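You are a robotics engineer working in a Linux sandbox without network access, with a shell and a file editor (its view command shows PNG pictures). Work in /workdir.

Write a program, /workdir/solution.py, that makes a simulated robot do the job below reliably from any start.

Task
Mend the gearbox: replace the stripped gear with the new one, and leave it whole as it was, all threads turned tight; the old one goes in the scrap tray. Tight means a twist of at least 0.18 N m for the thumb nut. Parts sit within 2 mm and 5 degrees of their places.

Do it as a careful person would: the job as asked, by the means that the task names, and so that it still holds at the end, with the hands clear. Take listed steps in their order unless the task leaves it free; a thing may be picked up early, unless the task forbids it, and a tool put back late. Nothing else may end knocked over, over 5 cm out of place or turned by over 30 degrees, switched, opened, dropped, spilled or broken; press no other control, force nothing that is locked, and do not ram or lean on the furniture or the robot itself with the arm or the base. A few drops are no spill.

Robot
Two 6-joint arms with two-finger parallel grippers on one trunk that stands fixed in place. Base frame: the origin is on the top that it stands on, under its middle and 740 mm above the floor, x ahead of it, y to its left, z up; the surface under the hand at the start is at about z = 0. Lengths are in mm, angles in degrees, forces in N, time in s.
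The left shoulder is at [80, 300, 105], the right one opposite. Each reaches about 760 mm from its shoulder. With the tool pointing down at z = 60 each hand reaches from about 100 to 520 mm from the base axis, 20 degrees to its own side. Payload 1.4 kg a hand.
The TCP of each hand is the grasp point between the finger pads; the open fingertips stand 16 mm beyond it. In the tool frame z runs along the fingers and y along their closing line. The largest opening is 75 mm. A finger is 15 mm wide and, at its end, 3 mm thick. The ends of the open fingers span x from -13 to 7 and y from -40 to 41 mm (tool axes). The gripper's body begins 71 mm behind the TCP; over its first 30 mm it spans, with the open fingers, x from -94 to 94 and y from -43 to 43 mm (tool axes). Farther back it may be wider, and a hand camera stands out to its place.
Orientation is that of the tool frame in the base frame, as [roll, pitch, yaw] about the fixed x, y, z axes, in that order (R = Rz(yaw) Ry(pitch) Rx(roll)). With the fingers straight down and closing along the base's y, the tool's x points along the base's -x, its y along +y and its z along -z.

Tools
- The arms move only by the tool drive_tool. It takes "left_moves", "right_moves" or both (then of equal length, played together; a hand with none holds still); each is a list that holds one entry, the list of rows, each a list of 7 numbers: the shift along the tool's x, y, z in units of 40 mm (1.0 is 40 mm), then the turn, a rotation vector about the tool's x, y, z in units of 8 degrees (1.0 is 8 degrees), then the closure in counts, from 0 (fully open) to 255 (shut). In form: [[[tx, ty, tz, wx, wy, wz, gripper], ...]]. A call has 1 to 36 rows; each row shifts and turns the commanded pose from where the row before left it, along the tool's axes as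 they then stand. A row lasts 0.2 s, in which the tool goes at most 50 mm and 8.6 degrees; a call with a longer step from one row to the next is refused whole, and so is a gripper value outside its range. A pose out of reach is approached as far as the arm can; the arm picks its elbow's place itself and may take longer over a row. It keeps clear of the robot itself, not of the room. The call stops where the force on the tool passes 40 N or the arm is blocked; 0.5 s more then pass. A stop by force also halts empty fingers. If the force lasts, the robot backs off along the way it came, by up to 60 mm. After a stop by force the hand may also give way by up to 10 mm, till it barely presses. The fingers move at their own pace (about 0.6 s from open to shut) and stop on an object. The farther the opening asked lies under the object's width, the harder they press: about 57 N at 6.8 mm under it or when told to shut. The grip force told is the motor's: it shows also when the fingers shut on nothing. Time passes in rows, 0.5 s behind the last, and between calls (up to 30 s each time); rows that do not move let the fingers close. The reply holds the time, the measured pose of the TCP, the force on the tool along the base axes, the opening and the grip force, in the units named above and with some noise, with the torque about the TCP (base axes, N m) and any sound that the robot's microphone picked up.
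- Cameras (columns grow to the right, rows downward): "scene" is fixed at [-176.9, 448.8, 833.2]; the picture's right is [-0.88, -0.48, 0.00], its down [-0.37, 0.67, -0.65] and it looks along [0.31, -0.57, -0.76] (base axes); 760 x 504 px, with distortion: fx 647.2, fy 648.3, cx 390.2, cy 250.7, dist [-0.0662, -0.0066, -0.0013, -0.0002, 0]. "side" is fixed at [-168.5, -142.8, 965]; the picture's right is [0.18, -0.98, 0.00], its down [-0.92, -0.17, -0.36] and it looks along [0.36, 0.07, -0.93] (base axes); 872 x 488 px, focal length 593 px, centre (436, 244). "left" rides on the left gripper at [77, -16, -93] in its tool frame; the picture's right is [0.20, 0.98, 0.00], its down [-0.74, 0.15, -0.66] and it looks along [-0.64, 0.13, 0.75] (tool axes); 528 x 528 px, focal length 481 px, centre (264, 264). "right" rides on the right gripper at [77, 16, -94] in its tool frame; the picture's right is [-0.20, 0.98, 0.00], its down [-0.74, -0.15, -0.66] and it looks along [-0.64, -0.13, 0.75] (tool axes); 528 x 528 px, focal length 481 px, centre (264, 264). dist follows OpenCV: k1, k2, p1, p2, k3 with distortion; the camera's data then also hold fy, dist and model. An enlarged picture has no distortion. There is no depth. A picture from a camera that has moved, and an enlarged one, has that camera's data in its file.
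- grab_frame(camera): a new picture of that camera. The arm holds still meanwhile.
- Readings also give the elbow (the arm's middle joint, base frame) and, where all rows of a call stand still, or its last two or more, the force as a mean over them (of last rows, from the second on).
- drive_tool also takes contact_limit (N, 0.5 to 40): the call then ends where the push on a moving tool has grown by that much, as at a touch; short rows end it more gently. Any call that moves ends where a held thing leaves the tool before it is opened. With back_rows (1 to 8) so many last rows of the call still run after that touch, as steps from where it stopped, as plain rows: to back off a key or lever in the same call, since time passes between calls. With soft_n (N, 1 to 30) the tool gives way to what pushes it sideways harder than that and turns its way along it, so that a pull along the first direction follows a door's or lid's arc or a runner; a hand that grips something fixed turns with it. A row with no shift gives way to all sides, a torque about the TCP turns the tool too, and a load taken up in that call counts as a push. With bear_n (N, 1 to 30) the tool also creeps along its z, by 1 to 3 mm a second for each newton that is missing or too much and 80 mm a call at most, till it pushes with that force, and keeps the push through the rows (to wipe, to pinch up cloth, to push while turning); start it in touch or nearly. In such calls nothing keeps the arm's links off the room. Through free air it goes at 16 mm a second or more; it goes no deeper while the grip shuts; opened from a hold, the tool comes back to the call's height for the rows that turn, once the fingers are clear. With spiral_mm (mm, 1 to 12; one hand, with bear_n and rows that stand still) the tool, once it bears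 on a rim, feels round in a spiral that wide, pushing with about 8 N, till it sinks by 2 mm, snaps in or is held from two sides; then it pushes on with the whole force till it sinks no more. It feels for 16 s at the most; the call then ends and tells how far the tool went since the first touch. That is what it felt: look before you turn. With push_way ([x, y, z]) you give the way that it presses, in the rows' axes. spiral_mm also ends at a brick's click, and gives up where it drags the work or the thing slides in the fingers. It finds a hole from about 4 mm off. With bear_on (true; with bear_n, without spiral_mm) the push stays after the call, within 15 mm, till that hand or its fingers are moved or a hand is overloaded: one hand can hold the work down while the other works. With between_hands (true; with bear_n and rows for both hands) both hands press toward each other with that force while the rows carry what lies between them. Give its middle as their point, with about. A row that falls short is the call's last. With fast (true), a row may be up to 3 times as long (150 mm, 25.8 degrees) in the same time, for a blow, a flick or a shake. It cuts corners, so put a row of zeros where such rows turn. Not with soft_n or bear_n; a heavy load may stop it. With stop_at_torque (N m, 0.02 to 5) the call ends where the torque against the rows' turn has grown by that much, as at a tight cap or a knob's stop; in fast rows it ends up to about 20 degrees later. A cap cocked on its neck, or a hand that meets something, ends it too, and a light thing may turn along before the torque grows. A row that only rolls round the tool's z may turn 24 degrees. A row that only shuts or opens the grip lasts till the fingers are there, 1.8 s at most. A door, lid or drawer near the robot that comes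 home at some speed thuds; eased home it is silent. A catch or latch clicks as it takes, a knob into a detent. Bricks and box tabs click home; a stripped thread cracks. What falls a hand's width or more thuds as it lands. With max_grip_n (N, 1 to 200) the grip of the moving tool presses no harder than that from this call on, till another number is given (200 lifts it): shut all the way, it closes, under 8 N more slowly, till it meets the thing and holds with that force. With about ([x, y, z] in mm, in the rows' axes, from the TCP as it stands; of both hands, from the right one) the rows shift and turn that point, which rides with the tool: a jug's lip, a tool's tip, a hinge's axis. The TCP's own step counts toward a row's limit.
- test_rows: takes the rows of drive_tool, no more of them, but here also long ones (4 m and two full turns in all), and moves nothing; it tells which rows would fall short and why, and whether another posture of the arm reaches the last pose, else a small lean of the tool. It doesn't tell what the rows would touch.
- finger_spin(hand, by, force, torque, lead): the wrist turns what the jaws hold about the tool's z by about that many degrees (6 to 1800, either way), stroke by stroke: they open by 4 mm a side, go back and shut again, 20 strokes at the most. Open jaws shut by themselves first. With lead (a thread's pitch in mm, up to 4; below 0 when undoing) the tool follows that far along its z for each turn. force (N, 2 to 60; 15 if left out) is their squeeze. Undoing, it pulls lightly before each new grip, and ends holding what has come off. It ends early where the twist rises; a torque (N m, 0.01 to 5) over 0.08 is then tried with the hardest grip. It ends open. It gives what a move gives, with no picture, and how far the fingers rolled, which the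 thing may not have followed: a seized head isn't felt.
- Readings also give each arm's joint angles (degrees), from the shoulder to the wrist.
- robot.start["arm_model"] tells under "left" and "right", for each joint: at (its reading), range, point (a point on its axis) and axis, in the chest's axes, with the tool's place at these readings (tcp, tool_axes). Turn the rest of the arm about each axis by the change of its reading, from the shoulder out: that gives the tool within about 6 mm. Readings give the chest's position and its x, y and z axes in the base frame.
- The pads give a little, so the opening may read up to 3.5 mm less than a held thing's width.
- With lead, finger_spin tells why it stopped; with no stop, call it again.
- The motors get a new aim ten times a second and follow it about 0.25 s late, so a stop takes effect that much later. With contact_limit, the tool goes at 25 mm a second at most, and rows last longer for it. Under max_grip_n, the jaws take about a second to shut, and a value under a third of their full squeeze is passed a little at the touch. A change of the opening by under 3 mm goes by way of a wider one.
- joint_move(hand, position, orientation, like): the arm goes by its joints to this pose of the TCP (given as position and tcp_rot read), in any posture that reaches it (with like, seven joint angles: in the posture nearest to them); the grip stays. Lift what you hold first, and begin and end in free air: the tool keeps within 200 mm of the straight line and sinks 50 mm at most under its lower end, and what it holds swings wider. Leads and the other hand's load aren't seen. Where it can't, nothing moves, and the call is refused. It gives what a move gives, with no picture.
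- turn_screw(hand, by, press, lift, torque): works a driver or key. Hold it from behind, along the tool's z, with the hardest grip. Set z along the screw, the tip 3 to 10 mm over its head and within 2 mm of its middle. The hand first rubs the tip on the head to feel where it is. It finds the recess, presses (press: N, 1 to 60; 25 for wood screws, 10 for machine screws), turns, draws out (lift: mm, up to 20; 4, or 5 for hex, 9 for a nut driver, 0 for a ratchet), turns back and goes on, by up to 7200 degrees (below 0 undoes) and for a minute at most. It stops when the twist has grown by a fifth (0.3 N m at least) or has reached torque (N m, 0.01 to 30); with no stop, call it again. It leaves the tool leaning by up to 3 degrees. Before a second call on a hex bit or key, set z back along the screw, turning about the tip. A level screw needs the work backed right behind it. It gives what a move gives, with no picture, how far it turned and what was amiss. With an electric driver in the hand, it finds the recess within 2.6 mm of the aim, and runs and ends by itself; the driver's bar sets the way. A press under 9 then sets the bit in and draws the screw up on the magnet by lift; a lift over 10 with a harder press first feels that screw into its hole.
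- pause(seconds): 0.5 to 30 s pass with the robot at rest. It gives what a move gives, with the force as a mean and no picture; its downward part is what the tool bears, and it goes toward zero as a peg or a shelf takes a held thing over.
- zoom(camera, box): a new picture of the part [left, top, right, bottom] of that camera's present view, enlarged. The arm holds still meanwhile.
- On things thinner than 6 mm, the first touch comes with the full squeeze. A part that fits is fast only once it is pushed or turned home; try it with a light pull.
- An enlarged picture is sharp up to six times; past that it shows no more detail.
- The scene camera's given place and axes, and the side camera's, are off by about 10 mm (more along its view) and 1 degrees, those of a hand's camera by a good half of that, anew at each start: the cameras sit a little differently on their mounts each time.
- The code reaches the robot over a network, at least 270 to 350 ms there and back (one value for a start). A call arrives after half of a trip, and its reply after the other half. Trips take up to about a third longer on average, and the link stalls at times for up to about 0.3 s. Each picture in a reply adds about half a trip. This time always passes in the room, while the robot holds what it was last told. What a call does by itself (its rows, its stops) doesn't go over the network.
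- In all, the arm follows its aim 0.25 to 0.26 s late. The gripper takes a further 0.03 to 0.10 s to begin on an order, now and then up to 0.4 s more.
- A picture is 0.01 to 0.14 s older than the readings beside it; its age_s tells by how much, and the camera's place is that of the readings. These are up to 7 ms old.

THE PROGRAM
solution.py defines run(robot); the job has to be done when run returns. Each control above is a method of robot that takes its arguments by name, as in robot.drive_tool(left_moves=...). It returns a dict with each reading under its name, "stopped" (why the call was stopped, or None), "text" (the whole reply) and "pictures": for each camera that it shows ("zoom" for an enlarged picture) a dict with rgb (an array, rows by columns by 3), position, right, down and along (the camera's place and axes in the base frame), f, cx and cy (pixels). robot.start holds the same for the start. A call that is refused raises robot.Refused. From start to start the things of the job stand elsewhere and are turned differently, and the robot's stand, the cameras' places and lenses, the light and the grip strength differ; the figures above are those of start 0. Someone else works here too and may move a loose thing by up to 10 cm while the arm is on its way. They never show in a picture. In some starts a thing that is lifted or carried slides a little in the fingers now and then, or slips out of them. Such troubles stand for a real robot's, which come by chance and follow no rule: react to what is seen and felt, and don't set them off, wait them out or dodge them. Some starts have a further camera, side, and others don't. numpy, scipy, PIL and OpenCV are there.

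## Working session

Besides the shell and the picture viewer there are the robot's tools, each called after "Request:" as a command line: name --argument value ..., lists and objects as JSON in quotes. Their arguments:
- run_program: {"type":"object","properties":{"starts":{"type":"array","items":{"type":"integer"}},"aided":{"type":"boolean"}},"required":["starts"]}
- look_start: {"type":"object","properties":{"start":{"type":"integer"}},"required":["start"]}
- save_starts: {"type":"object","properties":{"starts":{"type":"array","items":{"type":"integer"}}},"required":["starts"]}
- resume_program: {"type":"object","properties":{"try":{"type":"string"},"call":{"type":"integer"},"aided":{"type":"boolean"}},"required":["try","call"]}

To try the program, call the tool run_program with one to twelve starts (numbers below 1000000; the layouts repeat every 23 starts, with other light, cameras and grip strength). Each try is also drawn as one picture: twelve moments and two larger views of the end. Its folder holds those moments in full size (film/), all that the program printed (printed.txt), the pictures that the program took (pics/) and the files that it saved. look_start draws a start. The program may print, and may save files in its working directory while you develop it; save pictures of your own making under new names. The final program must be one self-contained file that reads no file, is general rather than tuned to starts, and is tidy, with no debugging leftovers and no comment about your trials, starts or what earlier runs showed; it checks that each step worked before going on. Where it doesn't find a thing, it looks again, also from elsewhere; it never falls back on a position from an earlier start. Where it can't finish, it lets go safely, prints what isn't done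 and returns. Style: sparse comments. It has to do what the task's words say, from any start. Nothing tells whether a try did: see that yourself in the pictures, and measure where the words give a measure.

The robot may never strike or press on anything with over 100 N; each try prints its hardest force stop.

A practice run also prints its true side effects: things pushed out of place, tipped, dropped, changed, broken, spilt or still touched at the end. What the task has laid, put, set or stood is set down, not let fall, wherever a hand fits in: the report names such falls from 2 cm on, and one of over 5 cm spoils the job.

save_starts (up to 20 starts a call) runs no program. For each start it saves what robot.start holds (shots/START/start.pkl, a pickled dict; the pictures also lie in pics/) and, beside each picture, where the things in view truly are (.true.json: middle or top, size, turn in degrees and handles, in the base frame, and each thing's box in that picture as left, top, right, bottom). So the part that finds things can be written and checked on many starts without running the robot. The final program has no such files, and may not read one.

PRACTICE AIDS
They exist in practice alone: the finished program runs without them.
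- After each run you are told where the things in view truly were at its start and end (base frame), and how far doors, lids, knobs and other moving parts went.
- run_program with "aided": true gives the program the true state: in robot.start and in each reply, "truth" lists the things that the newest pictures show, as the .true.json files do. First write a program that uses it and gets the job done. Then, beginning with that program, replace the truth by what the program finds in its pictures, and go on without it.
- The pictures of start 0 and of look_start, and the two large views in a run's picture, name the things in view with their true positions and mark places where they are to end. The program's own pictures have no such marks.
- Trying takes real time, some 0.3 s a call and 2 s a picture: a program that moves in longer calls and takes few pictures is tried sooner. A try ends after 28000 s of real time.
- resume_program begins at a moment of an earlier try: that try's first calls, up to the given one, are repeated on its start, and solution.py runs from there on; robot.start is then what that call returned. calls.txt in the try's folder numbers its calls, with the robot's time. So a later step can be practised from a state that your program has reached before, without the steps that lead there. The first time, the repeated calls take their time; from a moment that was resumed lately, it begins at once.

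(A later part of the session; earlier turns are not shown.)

```bash
cd /workdir && cat src/b_shapes.py src/f_room.py
```

```text
# ---------------------------------------------------------------- shapes
# A shape gives samples of its edges (point and tangent) and tells which points are inside it.

def polyline(corners, spacing):
    corners = np.array(corners, float)
    samples = []
    for a, b in zip(corners, corners[1:]):
        count = max(1, round(norm(b - a) / spacing))
        points = a + (np.arange(count)[:, None] + 0.5) / count * (b - a)
        samples.append(np.c_[points, np.tile((b - a) / norm(b - a), (count, 1))])
    return np.vstack(samples)


def circle(radius, z, count, x=0.0, y=0.0):
    angle = (np.arange(count) + 0.5) * 2 * np.pi / count
    c, s = np.cos(angle), np.sin(angle)
    return np.c_[x + radius * c, y + radius * s, 0 * c + z, -s, c, 0 * c]


def flanks(eye, radius, low, high, spacing=1.5):
    """The two outlines of an upright cylinder."""
    half = np.arccos(min(1.0, radius / (norm(eye[:2]) + 1e-9)))
    angles = np.arctan2(eye[1], eye[0]) + np.array([half, -half])
    return np.vstack([polyline([(x, y, low), (x, y, high)], spacing)
                      for x, y in radius * np.c_[np.cos(angles), np.sin(angles)]])


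def rounded(a, b, radius, z, spacing=3.0):
    corners = circle(radius, z, 20)
    corners[:, :2] += np.sign(corners[:, :2]) * (a - radius, b - radius)
    long = [polyline([(radius - a, y, z), (a - radius, y, z)], spacing) for y in (b, -b)]
    short = [polyline([(x, radius - b, z), (x, b - radius, z)], spacing) for x in (a, -a)]
    return np.vstack([corners, *long, *short])


def in_cylinder(p, radius, low, high, x=0.0):
    return ((p[..., 0] - x) ** 2 + p[..., 1] ** 2 < radius ** 2) & (p[..., 2] > low) & (p[..., 2] < high)


def in_block(p, a, b, low, high):
    return (abs(p[..., 0]) < a) & (abs(p[..., 1]) < b) & (p[..., 2] > low) & (p[..., 2] < high)


def carried(pose, edges):
    return np.c_[put(pose, edges[:, :3]), edges[:, 3:] @ pose[:3, :3].T]


class Shape:
    middle = 0.0    # height of the point that a fit turns about
    faint = 5.0     # the slope of brightness that counts as half an edge
    detail = 1.0    # step of the coarse search
    period = 360.0  # turn after which it looks the same; 0 for a round thing
    rough = 1.0     # how inexact a fit is, compared with the box's
    blocks = ()     # half length, half width and height of the room that it takes


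class Group(Shape):
    """Shapes that are fixed to the first one."""

    def __init__(self, first, *others):
        self.members = [(first, np.eye(4)), *others]
        self.middle, self.faint, self.detail = first.middle, first.faint, first.detail

    def edges(self, eye):
        return np.vstack([carried(pose, shape.edges(put(inv(pose), eye))) for shape, pose in self.members])

    def inside(self, p):
        return np.any([shape.inside(put(inv(pose), p)) for shape, pose in self.members], axis=0)


class Fingers(Shape):
    def __init__(self, opening):
        self.opening = opening

    def inside(self, p):
        x, out, z = p[..., 0], abs(p[..., 1]) - self.opening / 2, p[..., 2]
        thick = np.maximum(6.0 - 0.18 * z, 3.2 - 0.42 * z)
        return (z < 16.8) & (x < 7) & (x > 0.9 * z - 20.5) & (out > -1.2) & (out < thick)


class FingerOutline(Fingers):
    detail = 0.8

    def edges(self, eye):
        one = np.vstack([polyline([(6.26, 19, -40), (6.21, 7.39, -12)], 1.9),
                         polyline([(5.99, 6.11, -5), (6.08, 2.68, 14)], 1.0),
                         polyline([(6.15, 2.2, 15.62), (6.15, 1.2, 15.62)], 0.33),
                         polyline([(2.5, -0.27, 15.95), (-4.5, -0.27, 15.95)], 0.7),
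                         polyline([(-6.71, -0.69, 14), (-46.5, 1.57, -30)], 1.65)])
        one[:, 1] += self.opening / 2
        return np.vstack([one, one * (1, -1, 1, 1, -1, 1)])

    def inside(self, p):
        return np.zeros(p.shape[:-1], bool)


class Gear(Shape):
    middle, faint, detail, rough = 10.0, 4.0, 0.7, 4.0
    blocks, grip_height, grip_width = [(21, 21, 20)], 26.0, 18.0

    def __init__(self, teeth):
        self.period, self.radius = 360 / teeth, 1.25 * teeth + 2.5
        tip = self.radius
        side = polyline([(tip - 5.55, 1.75, 8), (tip - 2.95, 2, 8), (tip, 0.78, 8)], 1.45)
        tooth = np.vstack([side, side * (1, -1, 1, 1, -1, 1), (tip, 0, 8, 0, 1, 0)])
        self.outline = np.vstack([*(carried(turn(z=k * self.period), tooth) for k in range(teeth)),
                                  circle(tip - 5.55, 8, teeth), circle(8.95, 20, 32), circle(4.35, 20, 16)])

    def edges(self, eye):
        return np.vstack([self.outline, flanks(eye, 8.95, 9, 19)])

    def inside(self, p):
        return in_cylinder(p, self.radius - 1.5, 0, 7.8) | in_cylinder(p, 8.7, 0, 19.6)


class Nut(Shape):
    middle, period, rough = 14.0, 0.0, 10.0
    blocks, grip_height, grip_width = [(15, 15, 18)], 20.0, 32.0

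    def edges(self, eye):
        return np.vstack([circle(15.15, 17.8, 48), circle(15.7, 5.8, 48), flanks(eye, 15.83, 7, 16)])

    def inside(self, p):
        return in_cylinder(p, 15.3, 5.9, 17.3)


class Cover(Shape):
    middle, faint, period, rough = 10.0, 2.0, 180.0, 2.0
    blocks, grip_height, grip_width = [(82, 40, 4), (12, 12, 16)], 21.5, 26.0

    def edges(self, eye):
        return np.vstack([rounded(82, 40, 8, 4), rounded(82, 40, 8, 0), circle(13, 16, 48),
                          circle(13, 4, 48), circle(3.6, 16, 16), flanks(eye, 13, 5, 15)])

    def inside(self, p):
        return in_cylinder(p, 12.8, 4.1, 15.7)


class Box(Shape):
    middle, detail = 68.0, 1.5
    blocks, stud = [(82, 40, 74), (3, 3, 91)], 91.0
    neighbours = ((12, -35.5), (20, 45.5))  # teeth and x of the gears that stay

    def edges(self, eye):
        return np.vstack([rounded(82, 40, 8.1, 68), rounded(77.26, 33.19, 12.5, 68),
                          rounded(77.26, 33.19, 12.5, 46.2, 8), flanks(eye, 2.9, 70, 89),
                          *(circle(8.95, 65.9, 24, x) for _, x in self.neighbours)])

    def inside(self, p):
        walls = in_block(p, 79, 39, 0, 67.7) & ~in_block(p, 78, 33.8, 45, 70)
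        hubs = [in_cylinder(p, 8.6, 0, 65.5, x) | in_cylinder(p, 1.25 * n, 0, 53.5, x) for n, x in self.neighbours]
        return walls | hubs[0] | hubs[1]


class Tray(Shape):
    period, blocks, floor = 180.0, [(65, 50, 30)], 4.0


# ---------------------------------------------------------------- the room, and ways through it

PARKED = np.array([-40.0, -15, 105, 78, 90, 0])


class Room:
    """What may be in the way: the robot, the things of the job, and whatever hides the mat."""

    CELL, CORNER, CELLS = 10.0, np.array([-300.0, -800.0]), (100, 160)

    def __init__(self, arms, things):
        self.arms, self.things = arms, things
        self.grid = np.indices(self.CELLS).transpose(1, 2, 0) * self.CELL + self.CORNER
        self.carved, self.misplaced, self.shunned = {}, {}, []
        self.feet = [(np.eye(4), (35, 35, 1)),
                     *((shift(*arm.chain.foot), block) for arm in arms for block in ((37, 102, 1), (50, 40, 1)))]
        self.heights, self.field, self.berth = np.full(self.CELLS, 400, np.float32), None, 25.0

    def carve(self, view, camera="hands"):
        """Nothing stands higher than a ray that reaches the mat."""
        doubt = cv2.getStructuringElement(cv2.MORPH_ELLIPSE, (17, 17))
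        mat = cv2.erode(cv2.medianBlur(view.colours["mat"].astype(np.uint8), 5), doubt)
        heights = self.carved.setdefault(camera, np.full(self.CELLS, 400, np.float32))
        for z in (*range(0, 100, 15), *range(100, int(min(300, view.pose[2, 3] - 20)), 20)):
            free = view.sample(mat, view.project(np.insert(self.grid, 2, z, axis=2)), cv2.INTER_NEAREST)
            heights[(free > 0) & (heights > z)] = z
        maps = [np.roll(h, np.round(self.misplaced.get(name, np.zeros(2)) / -self.CELL).astype(int), (0, 1))
                for name, h in self.carved.items()]
        self.heights = np.min(maps, axis=0)
        # The cameras disagree by more than a small thing's size, so one camera's word counts for it.
        for one in maps:
            _, labels, stats, _ = cv2.connectedComponentsWithStats((one > 0).astype(np.uint8))
            self.heights[(stats[:, cv2.CC_STAT_AREA] < 40)[labels] & (self.heights < 30)] = 30
        self.field = None

    def to_clutter(self, points):
        """Signed distances from all that hides the mat and is neither the robot nor a thing of the job."""
        if self.field is None:
            tops = np.where(self.covered(self.footprints(), 35), 0, self.heights)
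            tops[self.grid[..., 0] < 30] = np.minimum(tops[self.grid[..., 0] < 30], 30)
            tops = np.maximum(grey_opening(tops, 3), np.minimum(tops, 30))
            tops = np.minimum(tops, 145 + 1.1 * distance_transform_edt(tops > 145, (self.CELL, 4 * self.CELL)))
            solid = tops[..., None] > np.arange(0, 450, self.CELL)
            self.field = distance_transform_edt(~solid, self.CELL) - distance_transform_edt(solid, self.CELL)
        index = (points - (*self.CORNER, self.CELL / 2)) / self.CELL
        return map_coordinates(self.field, np.moveaxis(index, -1, 0), order=1, mode="nearest")

    def footprints(self, but=()):
        return self.feet + [(flat(*t.pose[:2, 3], yaw_of(t.pose)), t.shape.blocks[0]) for t in self.lying(but)]

    def covered(self, footprints, margin):
        points = np.insert(self.grid, 2, 0, axis=2)
        return np.any([to_block(points, pose, *block) < margin for pose, block in footprints], axis=0)

    def cells(self, points):
        index = np.round((np.asarray(points)[..., :2] - self.CORNER) / self.CELL).astype(int)
        return tuple(np.moveaxis(np.clip(index, 0, np.subtract(self.CELLS, 1)), -1, 0))

    def lying(self, but=()):
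        return [t for t in self.things if t.pose is not None and t not in (*but, *(a.held for a in self.arms))]

    def to_robot(self, points):
        """Distances from the trunk, the mast and the arms' feet, less what the robot keeps clear."""
        gaps = [to_segment(points, (0, 0, 0), (0, 0, 45)) - 49, to_segment(points, (0, 0, 59), (-174, 0, 537)) - 28]
        for foot in (arm.chain.foot for arm in self.arms):
            gaps += [to_segment(points, (*foot, 0), (*foot, top)) - radius for top, radius in ((103, 63), (48, 73))]
            gaps += [to_block(points, shift(*foot), 23, 95, 59) - 10]
        return gaps

    def crowding(self, arm, q, but=()):
        """A cost for how near the hand, its load and the forearm come to things."""
        half, pose = max(arm.opening, 15) / 2, arm.pose_at(q)
        balls = [(-65, 0, -63, 30), (-44, 0, -164, 81), (88, 20 * arm.chain.side, -86, 9)]
        for s in (1, -1):
            balls += [(1, s * half, 9, 7), (-12, s * half, -29, 20), (-82, s * 37, -53, 13), (-8, s * 31, -62, 18)]
        if arm.held:
            a, b, _ = arm.held.shape.blocks[0]
            corners = put(arm.grip, list(product(np.linspace(6 - a, a - 6, int(a // 25) + 2), (6 - b, b - 6), [5])))
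            balls += [(*corner, 6) for corner in corners]
        elbow, wrist, _ = (f[:3, 3] for f in arm.chain.frames(q))
        points = np.vstack([put(pose, np.array(balls)[:, :3]), np.linspace(wrist, elbow, 5)])
        radii = np.r_[np.array(balls)[:, 3], [40] * 5]
        upper_arm = np.r_[to_segment(points[:-5], (*arm.chain.foot, 105), elbow) - 40, [99] * 5]
        things = [to_block(points, t.pose, *block) for t in self.lying(but) for block in t.shape.blocks]
        gaps = np.min([*self.to_robot(points), upper_arm, *things], axis=0) - radii
        lack = self.berth + radii - self.to_clutter(points)
        return (1.5 * np.square(np.maximum(1 - gaps / 22, 0)).sum() + max(6 - gaps.min(), 0) / 2
                + (np.maximum(lack, 0) + np.clip(lack + 30, 0, 30) / 7) @ (radii + 12) / 750)

    def route(self, arm, goal, floor):
        """The straight way in joint space, lifted, lowered or drawn in where that is clearer. Loads travel low."""
        line = [arm.pose_at(q) for q in (arm.q, *arm.spaced([arm.q, arm.joints(goal)], 30.0, 15.0))]

        @cache
        def visit(step, lift, pull):
            inward = arm.chain.foot - line[step][:2, 3]
            pose = arm.eased(shift(*30 * pull * inward / norm(inward), 25 * lift) @ line[step])
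            q, over = arm.joints(pose), pose[2, 3] - floor
            if arm.chain.room(q) < 1 or abs(pull) > 6 or not 0 < pose[2, 3] < 280:
                return q, None
            return q, 0.3 + max(-over / 20, over / 130 if arm.held else 0) + self.crowding(arm, q)

        end, queue, done = (len(line) - 1, 0, 0), [(0.0, 0.0, [(0, 0, 0)])], set()
        while queue:
            _, spent, way = heappop(queue)
            if way[-1] == end:
                return [*(visit(*node)[0] for node in way[1:-1]), arm.joints(goal)]
            if way[-1] in done:
                continue
            done.add(way[-1])
            for move in product((0, 1), (-1, 0, 1), (-1, 0, 1)):
                node = tuple(a + b for a, b in zip(way[-1], move))
                if node not in done and node[0] <= end[0] and visit(*node)[1]:
                    cost = spent + visit(*node)[1] * norm(move)
                    heappush(queue, (cost + 0.35 * norm(np.subtract(end, node)), cost, [*way, node]))
        return []

    def ranked(self, arm, plans, but=()):
        """Plans (cost, poses, label) that lie within the joints' limits, the best first."""
        found = []
        for cost, poses, label in plans:
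            path = [arm.joints(pose) for pose in poses]
            room = min(arm.chain.room(q) for q in path)
            if room > 3:
                cost += max(self.crowding(arm, q, but) for q in path) + 2 / room + (path[0][5] / 250) ** 2
                cost += sum(abs(path - q).max(1).min() < 12 for q in self.shunned)
                found.append((cost, poses, label))
        return sorted(found, key=lambda plan: plan[0])

    def approach(self, arm, plans, but=(), dearest=30.0):
        """Go to the first pose of the best plan that the robot can follow to its end. Gives its label."""
        for cost, poses, label in self.ranked(arm, plans, but)[:150]:
            onward = [q for a, b in zip(poses, poses[1:]) for q in arm.line(b, a)]
            if cost > dearest or "no clear posture" in arm.objection([arm.joints(poses[0])], onward):
                continue
            for floor in (68, 130, 190):
                way = self.route(arm, poses[0], floor)
                if way and not arm.objection(way, onward):
                    self.travel(arm, way)
                    return label
        raise OutOfReach(f"the {arm.hand} hand finds no way there")

    def travel(self, arm, way):
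        """Go briskly where there is room, and by feel where there is little."""
        for narrow, leg in groupby(way, lambda q: self.crowding(arm, q) > 3.0):
            if not narrow:
                arm.follow(list(leg), pace=28.0 if arm.held else 38.0)
            elif not arm.follow(list(leg), pace=8.0, contact_limit=12):
                raise Bumped(f"the {arm.hand} arm met something on its way")

    def park(self, arm):
        if abs(arm.q - PARKED).max() > 5:
            self.approach(arm, [(0, [arm.pose_at(PARKED)], None)])

    def free_spots(self, part, arms, near, booked=()):
        """Poses on bare mat in easy reach of these arms, the best first, with their costs."""
        free = (self.heights == 0) & ~self.covered([*self.footprints([part]), *booked], 15)
        clear = distance_transform_edt(free, self.CELL)
        a, b, _ = part.shape.blocks[0]
        cost = norm(self.grid - near[:2], axis=2) / 400
        for arm in arms:
            offset = self.grid - arm.chain.foot
            cost += np.interp(norm(offset, axis=2), (0, 140, 210, 330, 380, 800), (10, 1.2, 0, 0, 0.8, 30))
            wrist = np.insert(self.grid + 44 * offset / (norm(offset, axis=2, keepdims=True) + 1), 2, 170, axis=2)
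            cost += np.maximum(20 - offset[..., 0], 0) / 60 + np.maximum(125 - self.to_clutter(wrist), 0) / 25
        spots = []
        for yaw in range(0, 180, 30) if a > b else (0,):
            ends = [self.grid + s * (a - b) * turn(z=yaw)[:2, 0] for s in (-1, 0, 1)]
            margin = np.min([clear[self.cells(end)] for end in ends], axis=0) - 1.25 * b
            total = np.where(margin > 0, cost + np.maximum(1 - margin / 40, 0) ** 2 * 2.5, np.inf)
            for _ in range(3):
                best = np.unravel_index(total.argmin(), self.CELLS)
                if np.isfinite(total[best]):
                    spots.append((total[best], flat(*self.grid[best], yaw)))
                    total[norm(self.grid - self.grid[best], axis=2) < 60] = np.inf
        return sorted(spots, key=lambda spot: spot[0])
```

```bash
cd /workdir && cat src/a_geom.py src/c_vision.py src/d_chain.py
```

```text
"""Mend the gearbox: swap the stripped gear for the new one and close the box again.

Lengths are in mm, angles in degrees, poses are 4 x 4 matrices in the base frame.
Every part's frame has its origin in the middle of its underside, with z up.
"""
import re
from contextlib import suppress
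from functools import cache, cached_property
from heapq import heappop, heappush
from itertools import groupby, product

import cv2
import numpy as np
from numpy.linalg import inv, norm
from scipy.ndimage import distance_transform_edt, grey_opening, map_coordinates
from scipy.optimize import least_squares
from scipy.spatial.transform import Rotation

TIGHT = 0.18  # N m


class Trouble(Exception):
    """A step did not work."""


class OutOfReach(Trouble):
    """The arm finds no way to a place."""


class Bumped(Trouble):
    """The arm met something where the way seemed free."""


class Moved(Trouble):
    """A thing is no longer where it was."""


class Slipped(Trouble):
    """A part is no longer in the fingers, or where it was put."""

    def __init__(self, part, message):
        super().__init__(message)
        self.part = part


# ---------------------------------------------------------------- poses

def frame(axes=np.eye(3), at=(0, 0, 0)):
    pose = np.eye(4)
    pose[:3, :3], pose[:3, 3] = axes, at
    return pose


def shift(x=0.0, y=0.0, z=0.0):
    return frame(at=(x, y, z))


def turn(x=0.0, y=0.0, z=0.0):
    return frame(cv2.Rodrigues(np.radians([float(x), y, z]))[0])


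def twist(pose):
    """The shift and the rotation vector of a pose."""
    return np.r_[pose[:3, 3], Rotation.from_matrix(pose[:3, :3]).as_rotvec(degrees=True)]


def untwist(six):
    return shift(*six[:3]) @ turn(*six[3:])


def put(pose, points):
    return np.asarray(points, float) @ pose[:3, :3].T + pose[:3, 3]


def blend(a, b, share):
    return a @ untwist(share * twist(inv(a) @ b))


def wrap(angle, period=360.0):
    return (angle + period / 2) % period - period / 2


def bearing(vector):
    return np.degrees(np.arctan2(vector[1], vector[0]))


def yaw_of(pose):
    return bearing((pose[0, 0] + pose[1, 1], pose[1, 0] - pose[0, 1]))


def tilt_of(pose):
    return np.degrees(np.arccos(np.clip(pose[2, 2], -1, 1)))


def flat(x, y, yaw=0.0, z=0.0):
    return shift(x, y, z) @ turn(z=yaw)


def upright(pose):
    """The pose without its yaw."""
    return pose @ turn(z=-yaw_of(pose))


def to_segment(points, a, b):
    along = np.subtract(b, a)
    share = np.clip((points - a) @ along / (along @ along), 0, 1)
    return norm(points - a - share[:, None] * along, axis=1)


def to_block(points, pose, a, b, top):
    over = abs(put(inv(pose), points)) - (a, b, top)
    return norm(np.maximum(over, 0), axis=-1) + np.minimum(over.max(-1), 0)


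DOWN = turn(y=180)


# ---------------------------------------------------------------- pictures

MAT = (-0.225, -0.125, 0.0)
LOOSE = (9, 9, 9, 3, 3, 9)


class View:
    """A picture, its camera's pose, and the known things that may block the sight."""

    def __init__(self, picture, pose=None, blockers=()):
        self.rgb = np.ascontiguousarray(picture["rgb"], np.uint8)
        self.f = float(picture["f"])
        self.centre = np.array([picture["cx"], picture["cy"]]) - 0.5
        self.size = np.array(self.rgb.shape[1::-1])
        if picture.get("dist") is not None:
            lens = np.array([[self.f, 0, self.centre[0]], [0, self.f, self.centre[1]], [0, 0, 1]])
            real = lens.copy()
            real[1, 1] = picture.get("fy", self.f)
            self.rgb = cv2.undistort(self.rgb, real, np.array(picture["dist"], float), None, lens)
        self.pose = camera_pose(picture) if pose is None else pose
        self.blockers = list(blockers)

    def project(self, points):
        local = put(inv(self.pose), points)
        return self.centre + self.f * local[..., :2] / np.maximum(local[..., 2:], 1.0)

    def scale(self, point):
        """Pixels per mm at a point."""
        return self.f / max(put(inv(self.pose), point)[2], 1.0)

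    def on_plane(self, pixels, height):
        rays = np.insert((pixels - self.centre) / self.f, 2, 1, axis=-1) @ self.pose[:3, :3].T
        return self.pose[:3, 3] + rays * (height - self.pose[2, 3]) / np.minimum(rays[..., 2:], -1e-3)

    def frames(self, pixels, border=0):
        return ((pixels >= border) & (pixels <= self.size - 1 - border)).all(-1)

    def sees(self, points, blockers=()):
        seen = self.frames(self.project(points), 2)
        rays = self.pose[:3, 3] - points
        rays /= norm(rays, axis=1, keepdims=True)
        steps = np.r_[0.4, 1:30:1.2, 30:130:2.5]
        marched = points[:, None] + rays[:, None] * steps[:, None]
        for shape, pose in [*self.blockers, *blockers]:
            seen &= ~shape.inside(put(inv(pose), marched)).any(1)
        return seen

    def sample(self, image, pixels, how=cv2.INTER_LINEAR):
        grid = np.asarray(pixels, np.float32)
        if grid.ndim == 2:
            return self.sample(image, grid[:, None], how)[:, 0]
        return cv2.remap(image, grid, None, how)

    @cached_property
    def tones(self):
        """Redness, blueness and lightness, as logarithms, with the green mat as the yardstick."""
        r, g, b = np.log(cv2.GaussianBlur(self.rgb.astype(np.float32), (0, 0), 1.0) + 4).transpose(2, 0, 1)
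        tones = np.dstack([r - g, b - g, g])
        few = tones[::4, ::4].reshape(-1, 3)
        mat = few[(few[:, 0] < -0.08) & (few[:, 1] < -0.02) & (norm(few[:, :2] - MAT[:2], axis=1) < 0.17)]
        if len(mat) < 0.03 * len(few):
            return (tones - (0, 0, np.median(few[:, 2]))).transpose(2, 0, 1)
        return (tones - np.median(mat, axis=0) + MAT).transpose(2, 0, 1)

    @cached_property
    def colours(self):
        red, blue, light = self.tones
        mat = np.hypot(red - MAT[0], 1.3 * (blue - MAT[1])) < 0.085
        grey = (abs(red) < 0.13) & (abs(blue) < 0.17)
        return {"mat": mat & (light > -1.1),
                "amber": (red > 0.18) & (blue < -0.42 * red) & (blue > -3 * red) & (red - blue > 0.5),
                "red": (red > 0.45) & (blue > -0.35 * red),
                "blue": (blue > 0.2) & (blue - red > 0.42),
                "grey": grey,
                "white": grey & (light > 0.05),
                "black": (red > -0.15) & (red < 0.3) & (blue > -0.1) & (light < -0.25)}

    def patches(self, colour, area, height, finest=0.0):
        """Where patches of a colour and of about that area lie, if at that height, and their share of it."""
        mask = cv2.morphologyEx(self.colours[colour].astype(np.uint8), cv2.MORPH_OPEN, np.ones((3, 3), np.uint8))
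        _, _, stats, middles = cv2.connectedComponentsWithStats(mask)
        for size, pixel in zip(stats[1:, cv2.CC_STAT_AREA], middles[1:]):
            point = self.on_plane(pixel, height)
            share = size / self.scale(point) ** 2 / area
            if 0.15 < share < 2.2 and self.scale(point) > finest:
                yield point, share

    def share_around(self, colour, point, radii):
        pixels = self.project(np.vstack([circle(r, point[2], 36, *point[:2])[:, :3] for r in radii]))
        return self.sample(self.colours[colour].astype(np.float32), pixels).mean()

    @cached_property
    def slopes(self):
        smooth = cv2.GaussianBlur(self.rgb.astype(np.float32), (0, 0), 0.7)
        return [cv2.Scharr(smooth, cv2.CV_32F, *way, scale=1 / 32) for way in ((1, 0), (0, 1))]

    @cached_property
    def grain(self):
        return float(np.percentile(norm(self.slopes[0][::3, ::3], axis=2), 45))

    def strength(self, across, along, faint):
        """0 to 1: how surely there is an edge, from the squared slopes across and along it."""
        floor = faint ** 2 + (2.5 * self.grain) ** 2
        return across / (across + floor) * (across / (across + along + 1e-6)) ** 4

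    def edge_maps(self, step, faint):
        """Coarse, widened maps of the edges that run in each of eight directions."""
        gx, gy = self.slopes
        xx, xy, yy = (gx * gx).sum(2), (gx * gy).sum(2), (gy * gy).sum(2)
        maps = []
        for angle in np.arange(8) * np.pi / 8:
            c, s = float(np.cos(angle)), float(np.sin(angle))
            across = c * c * xx + 2 * c * s * xy + s * s * yy
            edge = cv2.blur(self.strength(across, xx + yy - across, faint), (3, 3))
            edge = cv2.dilate(edge, np.ones((step | 1,) * 2, np.uint8))[::step, ::step]
            maps.append(cv2.GaussianBlur(edge, (0, 0), 0.7) - 0.6 * cv2.blur(edge, (11, 11)))
        return np.array(maps)


def camera_pose(picture):
    u, _, v = np.linalg.svd(np.array([picture[k] for k in ("right", "down", "along")], float).T)
    return frame(u @ v, picture["position"])


def visible_edges(view, shape, pose):
    edges = shape.edges(put(inv(pose), view.pose[:3, 3]))
    return edges[view.sees(put(pose, edges[:, :3]), [(shape, pose)])]


def drawn(view, edges, pose):
    """Where edge samples fall in the picture, and their normals there."""
    pixels = view.project(put(pose, edges[:, :3]))
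    along = view.project(put(pose, edges[:, :3] + 0.1 * edges[:, 3:])) - pixels
    along /= norm(along, axis=1, keepdims=True) + 1e-9
    return pixels, along[:, ::-1] * (-1, 1)


def edge_peaks(view, pixels, normals, reach, faint):
    """Offsets along the normals, and how surely an edge lies at each."""
    offsets = np.arange(-reach - 0.5, reach + 0.6, 0.25 if reach < 6 else 0.5)
    grid = pixels[:, None] + normals[:, None] * offsets[:, None]
    gx, gy = (view.sample(g, grid, cv2.INTER_CUBIC) for g in view.slopes)
    nx, ny = normals[:, None, :1], normals[:, None, 1:]
    across, along = ((gx * nx + gy * ny) ** 2).sum(2), ((gx * ny - gy * nx) ** 2).sum(2)
    peak = (across[:, 1:-1] > across[:, 2:]) & (across[:, 1:-1] >= across[:, :-2])
    nearby = cv2.dilate(across.astype(np.float32), np.ones((1, 25 if reach < 6 else 13), np.uint8))
    sure = view.strength(across, along, faint) * np.minimum(1, 6 * across / (nearby + 1e-6))
    return offsets[1:-1], peak * sure[:, 1:-1]


def snap(view, shape, pose, prior, slack, reaches=(6, 4, 3, 3)):
    """Pull a shape's outline onto the picture's edges.

    Slack is how far the pose may stray from the prior, along and about its own axes.
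    Gives the pose and the share of the outline that lies on edges.
    """
    pivot = shift(z=shape.middle)
    pose, prior = pose @ pivot, prior @ pivot
    stiff = np.diag(1 / np.square(slack, dtype=float))
    for reach in reaches:
        edges = visible_edges(view, shape, pose @ inv(pivot)) - [0, 0, shape.middle, 0, 0, 0]
        if len(edges) < 25:
            return pose @ inv(pivot), 0.0
        pixels, normals = drawn(view, edges, pose)
        offsets, sure = edge_peaks(view, pixels, normals, reach, shape.faint)
        nudged = [view.project(put(pose @ untwist(e), edges[:, :3])) for e in 0.01 * np.eye(6)]
        jacobian = ((np.array(nudged) - pixels) * normals).sum(2).T / 0.01
        strayed, move = twist(inv(prior) @ pose), np.zeros(6)
        for blur in np.geomspace(0.4 * reach, max(0.7, 0.18 * reach), 6):
            weight = sure * np.exp(-0.5 * ((offsets - (jacobian @ move)[:, None]) / blur) ** 2)
            weight /= weight.sum(1, keepdims=True) + 0.15
            trust = 0.5 / blur ** 2
            move = np.linalg.solve(trust * (jacobian.T * weight.sum(1)) @ jacobian + stiff,
                                   trust * jacobian.T @ (weight @ offsets) - stiff @ strayed)
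        pose = pose @ untwist(move)
    return pose @ inv(pivot), 1.15 * weight.sum() / (len(edges) + 10)


def search(view, shape, guesses, span, keep=3):
    """Slide each guessed pose across the picture by up to span mm; gives the best few."""
    scale = view.scale(put(guesses[0], (0, 0, shape.middle)))
    step = int(np.clip(round(shape.detail * scale), 1, 6))
    reach = int(min(span * scale, 320) / step) + 1
    maps = np.pad(view.edge_maps(step, shape.faint), ((0, 0), (reach, reach + 1), (reach, reach + 1)))
    found = []
    for guess in guesses:
        edges = visible_edges(view, shape, guess)
        pixels, normals = drawn(view, edges, guess)
        ways = np.round(bearing(normals.T) / 22.5).astype(int) % 8
        votes = np.zeros((2 * reach + 1,) * 2, np.float32)
        for way, (u, v) in zip(ways, np.round(pixels / step).astype(int)):
            votes += maps[way, v:v + 2 * reach + 1, u:u + 2 * reach + 1]
        slide = (np.array(np.unravel_index(votes.argmax(), votes.shape))[::-1] - reach) * step
        middle = put(guess, (0, 0, shape.middle))
        moved = view.on_plane(view.project(middle) + slide, middle[2]) - middle
        found.append((votes.max() / (len(edges) + 40), shift(*moved) @ guess))
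    return [pose for _, pose in sorted(found, key=lambda f: -f[0])[:keep]]


def locate(view, shape, guesses, span, slack, keep=3):
    fits = [snap(view, shape, pose, pose, slack, (12, 8, 5, 3, 3))
            for pose in search(view, shape, guesses, span, keep)]
    return max(fits, key=lambda fit: fit[1])


def refit(view, shape, pose, span=12.0, slack=LOOSE):
    """The best fit near a pose, which keeps its yaw as far as the shape's symmetry allows."""
    yaws = np.arange(-3, 3) * shape.period / 6 if 0 < shape.period < 90 else (-3, 0, 3) if shape.period else (0,)
    fit = snap(view, shape, pose, pose, slack, (8, 5, 3, 3))
    if fit[1] < 0.85:
        guesses = [pose @ flat(0, 0, yaw, z) for yaw in yaws for z in (-10, -5, 0, 5, 10)]
        fit = max(fit, locate(view, shape, guesses, span, slack), key=lambda f: f[1])
    if 0.3 < fit[1] < 0.7:
        middle = shift(z=shape.middle)
        guesses = [fit[0] @ middle @ untwist((0, 0, z, x, y, 0)) @ inv(middle)
                   for x, y, z in product((-4, 0, 4), (-4, 0, 4), (-6, 0, 6))]
        fit = max(fit, locate(view, shape, guesses, span, slack), key=lambda f: f[1])
    return unturned(shape, fit[0], pose), fit[1]


def silhouette(view, shape, colour, guess):
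    """Fit a block that stands on the mat to the pixels of its colour. Gives the pose and how well they agree."""
    a, b, top = shape.blocks[0]
    start, pixels = np.r_[guess[:2, 3], yaw_of(guess)], np.indices(view.size // 8).reshape(2, -1).T * 8
    rays = np.array([view.on_plane(pixels, z) * (1, 1, 0) for z in (0, top / 2, top)])
    near = norm(rays[1, :, :2] - start[:2], axis=1) < 2.5 * a
    own, mat = (view.colours[name][pixels[near, 1], pixels[near, 0]] for name in (colour, "mat"))

    def outside(place):
        return to_block(rays[:, near], flat(*place), a - 10, b - 10, 999).min(0) - 10

    def misfit(place):
        return np.r_[np.maximum(outside(place) * (1.0 * own - mat), 0), 0.03 * (place - start)]

    place = least_squares(misfit, start, loss="cauchy", f_scale=6.0, max_nfev=25).x
    inside = outside(place) < 0
    agreed = (own & inside).sum()
    enough = min(1.0, agreed * (8 / view.scale(np.r_[place[:2], top])) ** 2 / (a * b))
    return flat(*place), enough * (agreed / (own.sum() + (mat & inside).sum() + 1)) ** 3


def unturned(shape, pose, like):
    turned = yaw_of(inv(like) @ pose)
    return pose @ turn(z=(wrap(turned, shape.period) if shape.period else 0) - turned)


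# ---------------------------------------------------------------- the arm's geometry

class Chain:
    """Kinematics of one arm, with its six moving joints."""

    UPPER, FORE, CRANK, WRIST = 264.0, np.hypot(60, 245), np.degrees(np.arctan2(60, 245)), 74.0
    SHOULDER, TOOL = shift(20, 0, 105), shift(44, 0, 166.2)

    def __init__(self, model, side):
        self.side = side
        self.foot = np.array(model["point"][0][:2], float)
        self.limits = np.delete(np.array(model["range"], float), 2, axis=0)

    def frames(self, q):
        """Elbow, wrist and tool."""
        shoulder = flat(*self.foot, self.side * q[0]) @ self.SHOULDER
        elbow = shoulder @ turn(y=q[1]) @ shift(z=self.UPPER)
        wrist = elbow @ turn(y=q[2] - self.CRANK) @ shift(z=self.FORE)
        hand = wrist @ turn(y=q[3] + self.CRANK) @ shift(z=self.WRIST) @ turn(x=self.side * (q[4] - 90))
        return elbow, wrist, hand @ turn(z=self.side * q[5]) @ self.TOOL

    def pose(self, q):
        return self.frames(q)[2]

    def joints(self, pose):
        """The joint angles for a pose, whatever their limits; beyond reach, the stretched arm."""
        hand = (pose @ inv(self.TOOL))[:3, 3]
        swing = bearing(hand[:2] - self.foot)
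        axes = turn(z=-swing) @ pose
        pitch = np.arctan2(axes[0, 2], axes[2, 2]) % (2 * np.pi)
        out = norm(hand[:2] - self.foot) - self.SHOULDER[0, 3] - self.WRIST * np.sin(pitch)
        up = hand[2] - self.SHOULDER[2, 3] - self.WRIST * np.cos(pitch)
        cosine = (out ** 2 + up ** 2 - self.UPPER ** 2 - self.FORE ** 2) / (2 * self.UPPER * self.FORE)
        bend = np.arccos(np.clip(cosine, -1, 1))
        lean = np.arctan2(out, up) - np.arctan2(self.FORE * np.sin(bend), self.UPPER + self.FORE * np.cos(bend))
        angles = np.degrees([lean, bend, pitch - lean - bend]) + (0, self.CRANK, -self.CRANK)
        sideways = -np.degrees(np.arcsin(np.clip(axes[1, 2], -1, 1)))
        return np.r_[self.side * swing, angles, 90 + self.side * sideways, self.side * bearing(axes[1, 1::-1])]

    def room(self, q):
        """How far the joint nearest to its limit is from it."""
        return min((q - self.limits[:, 0]).min(), (self.limits[:, 1] - q).min(), q[2] - 2 * self.CRANK)
```

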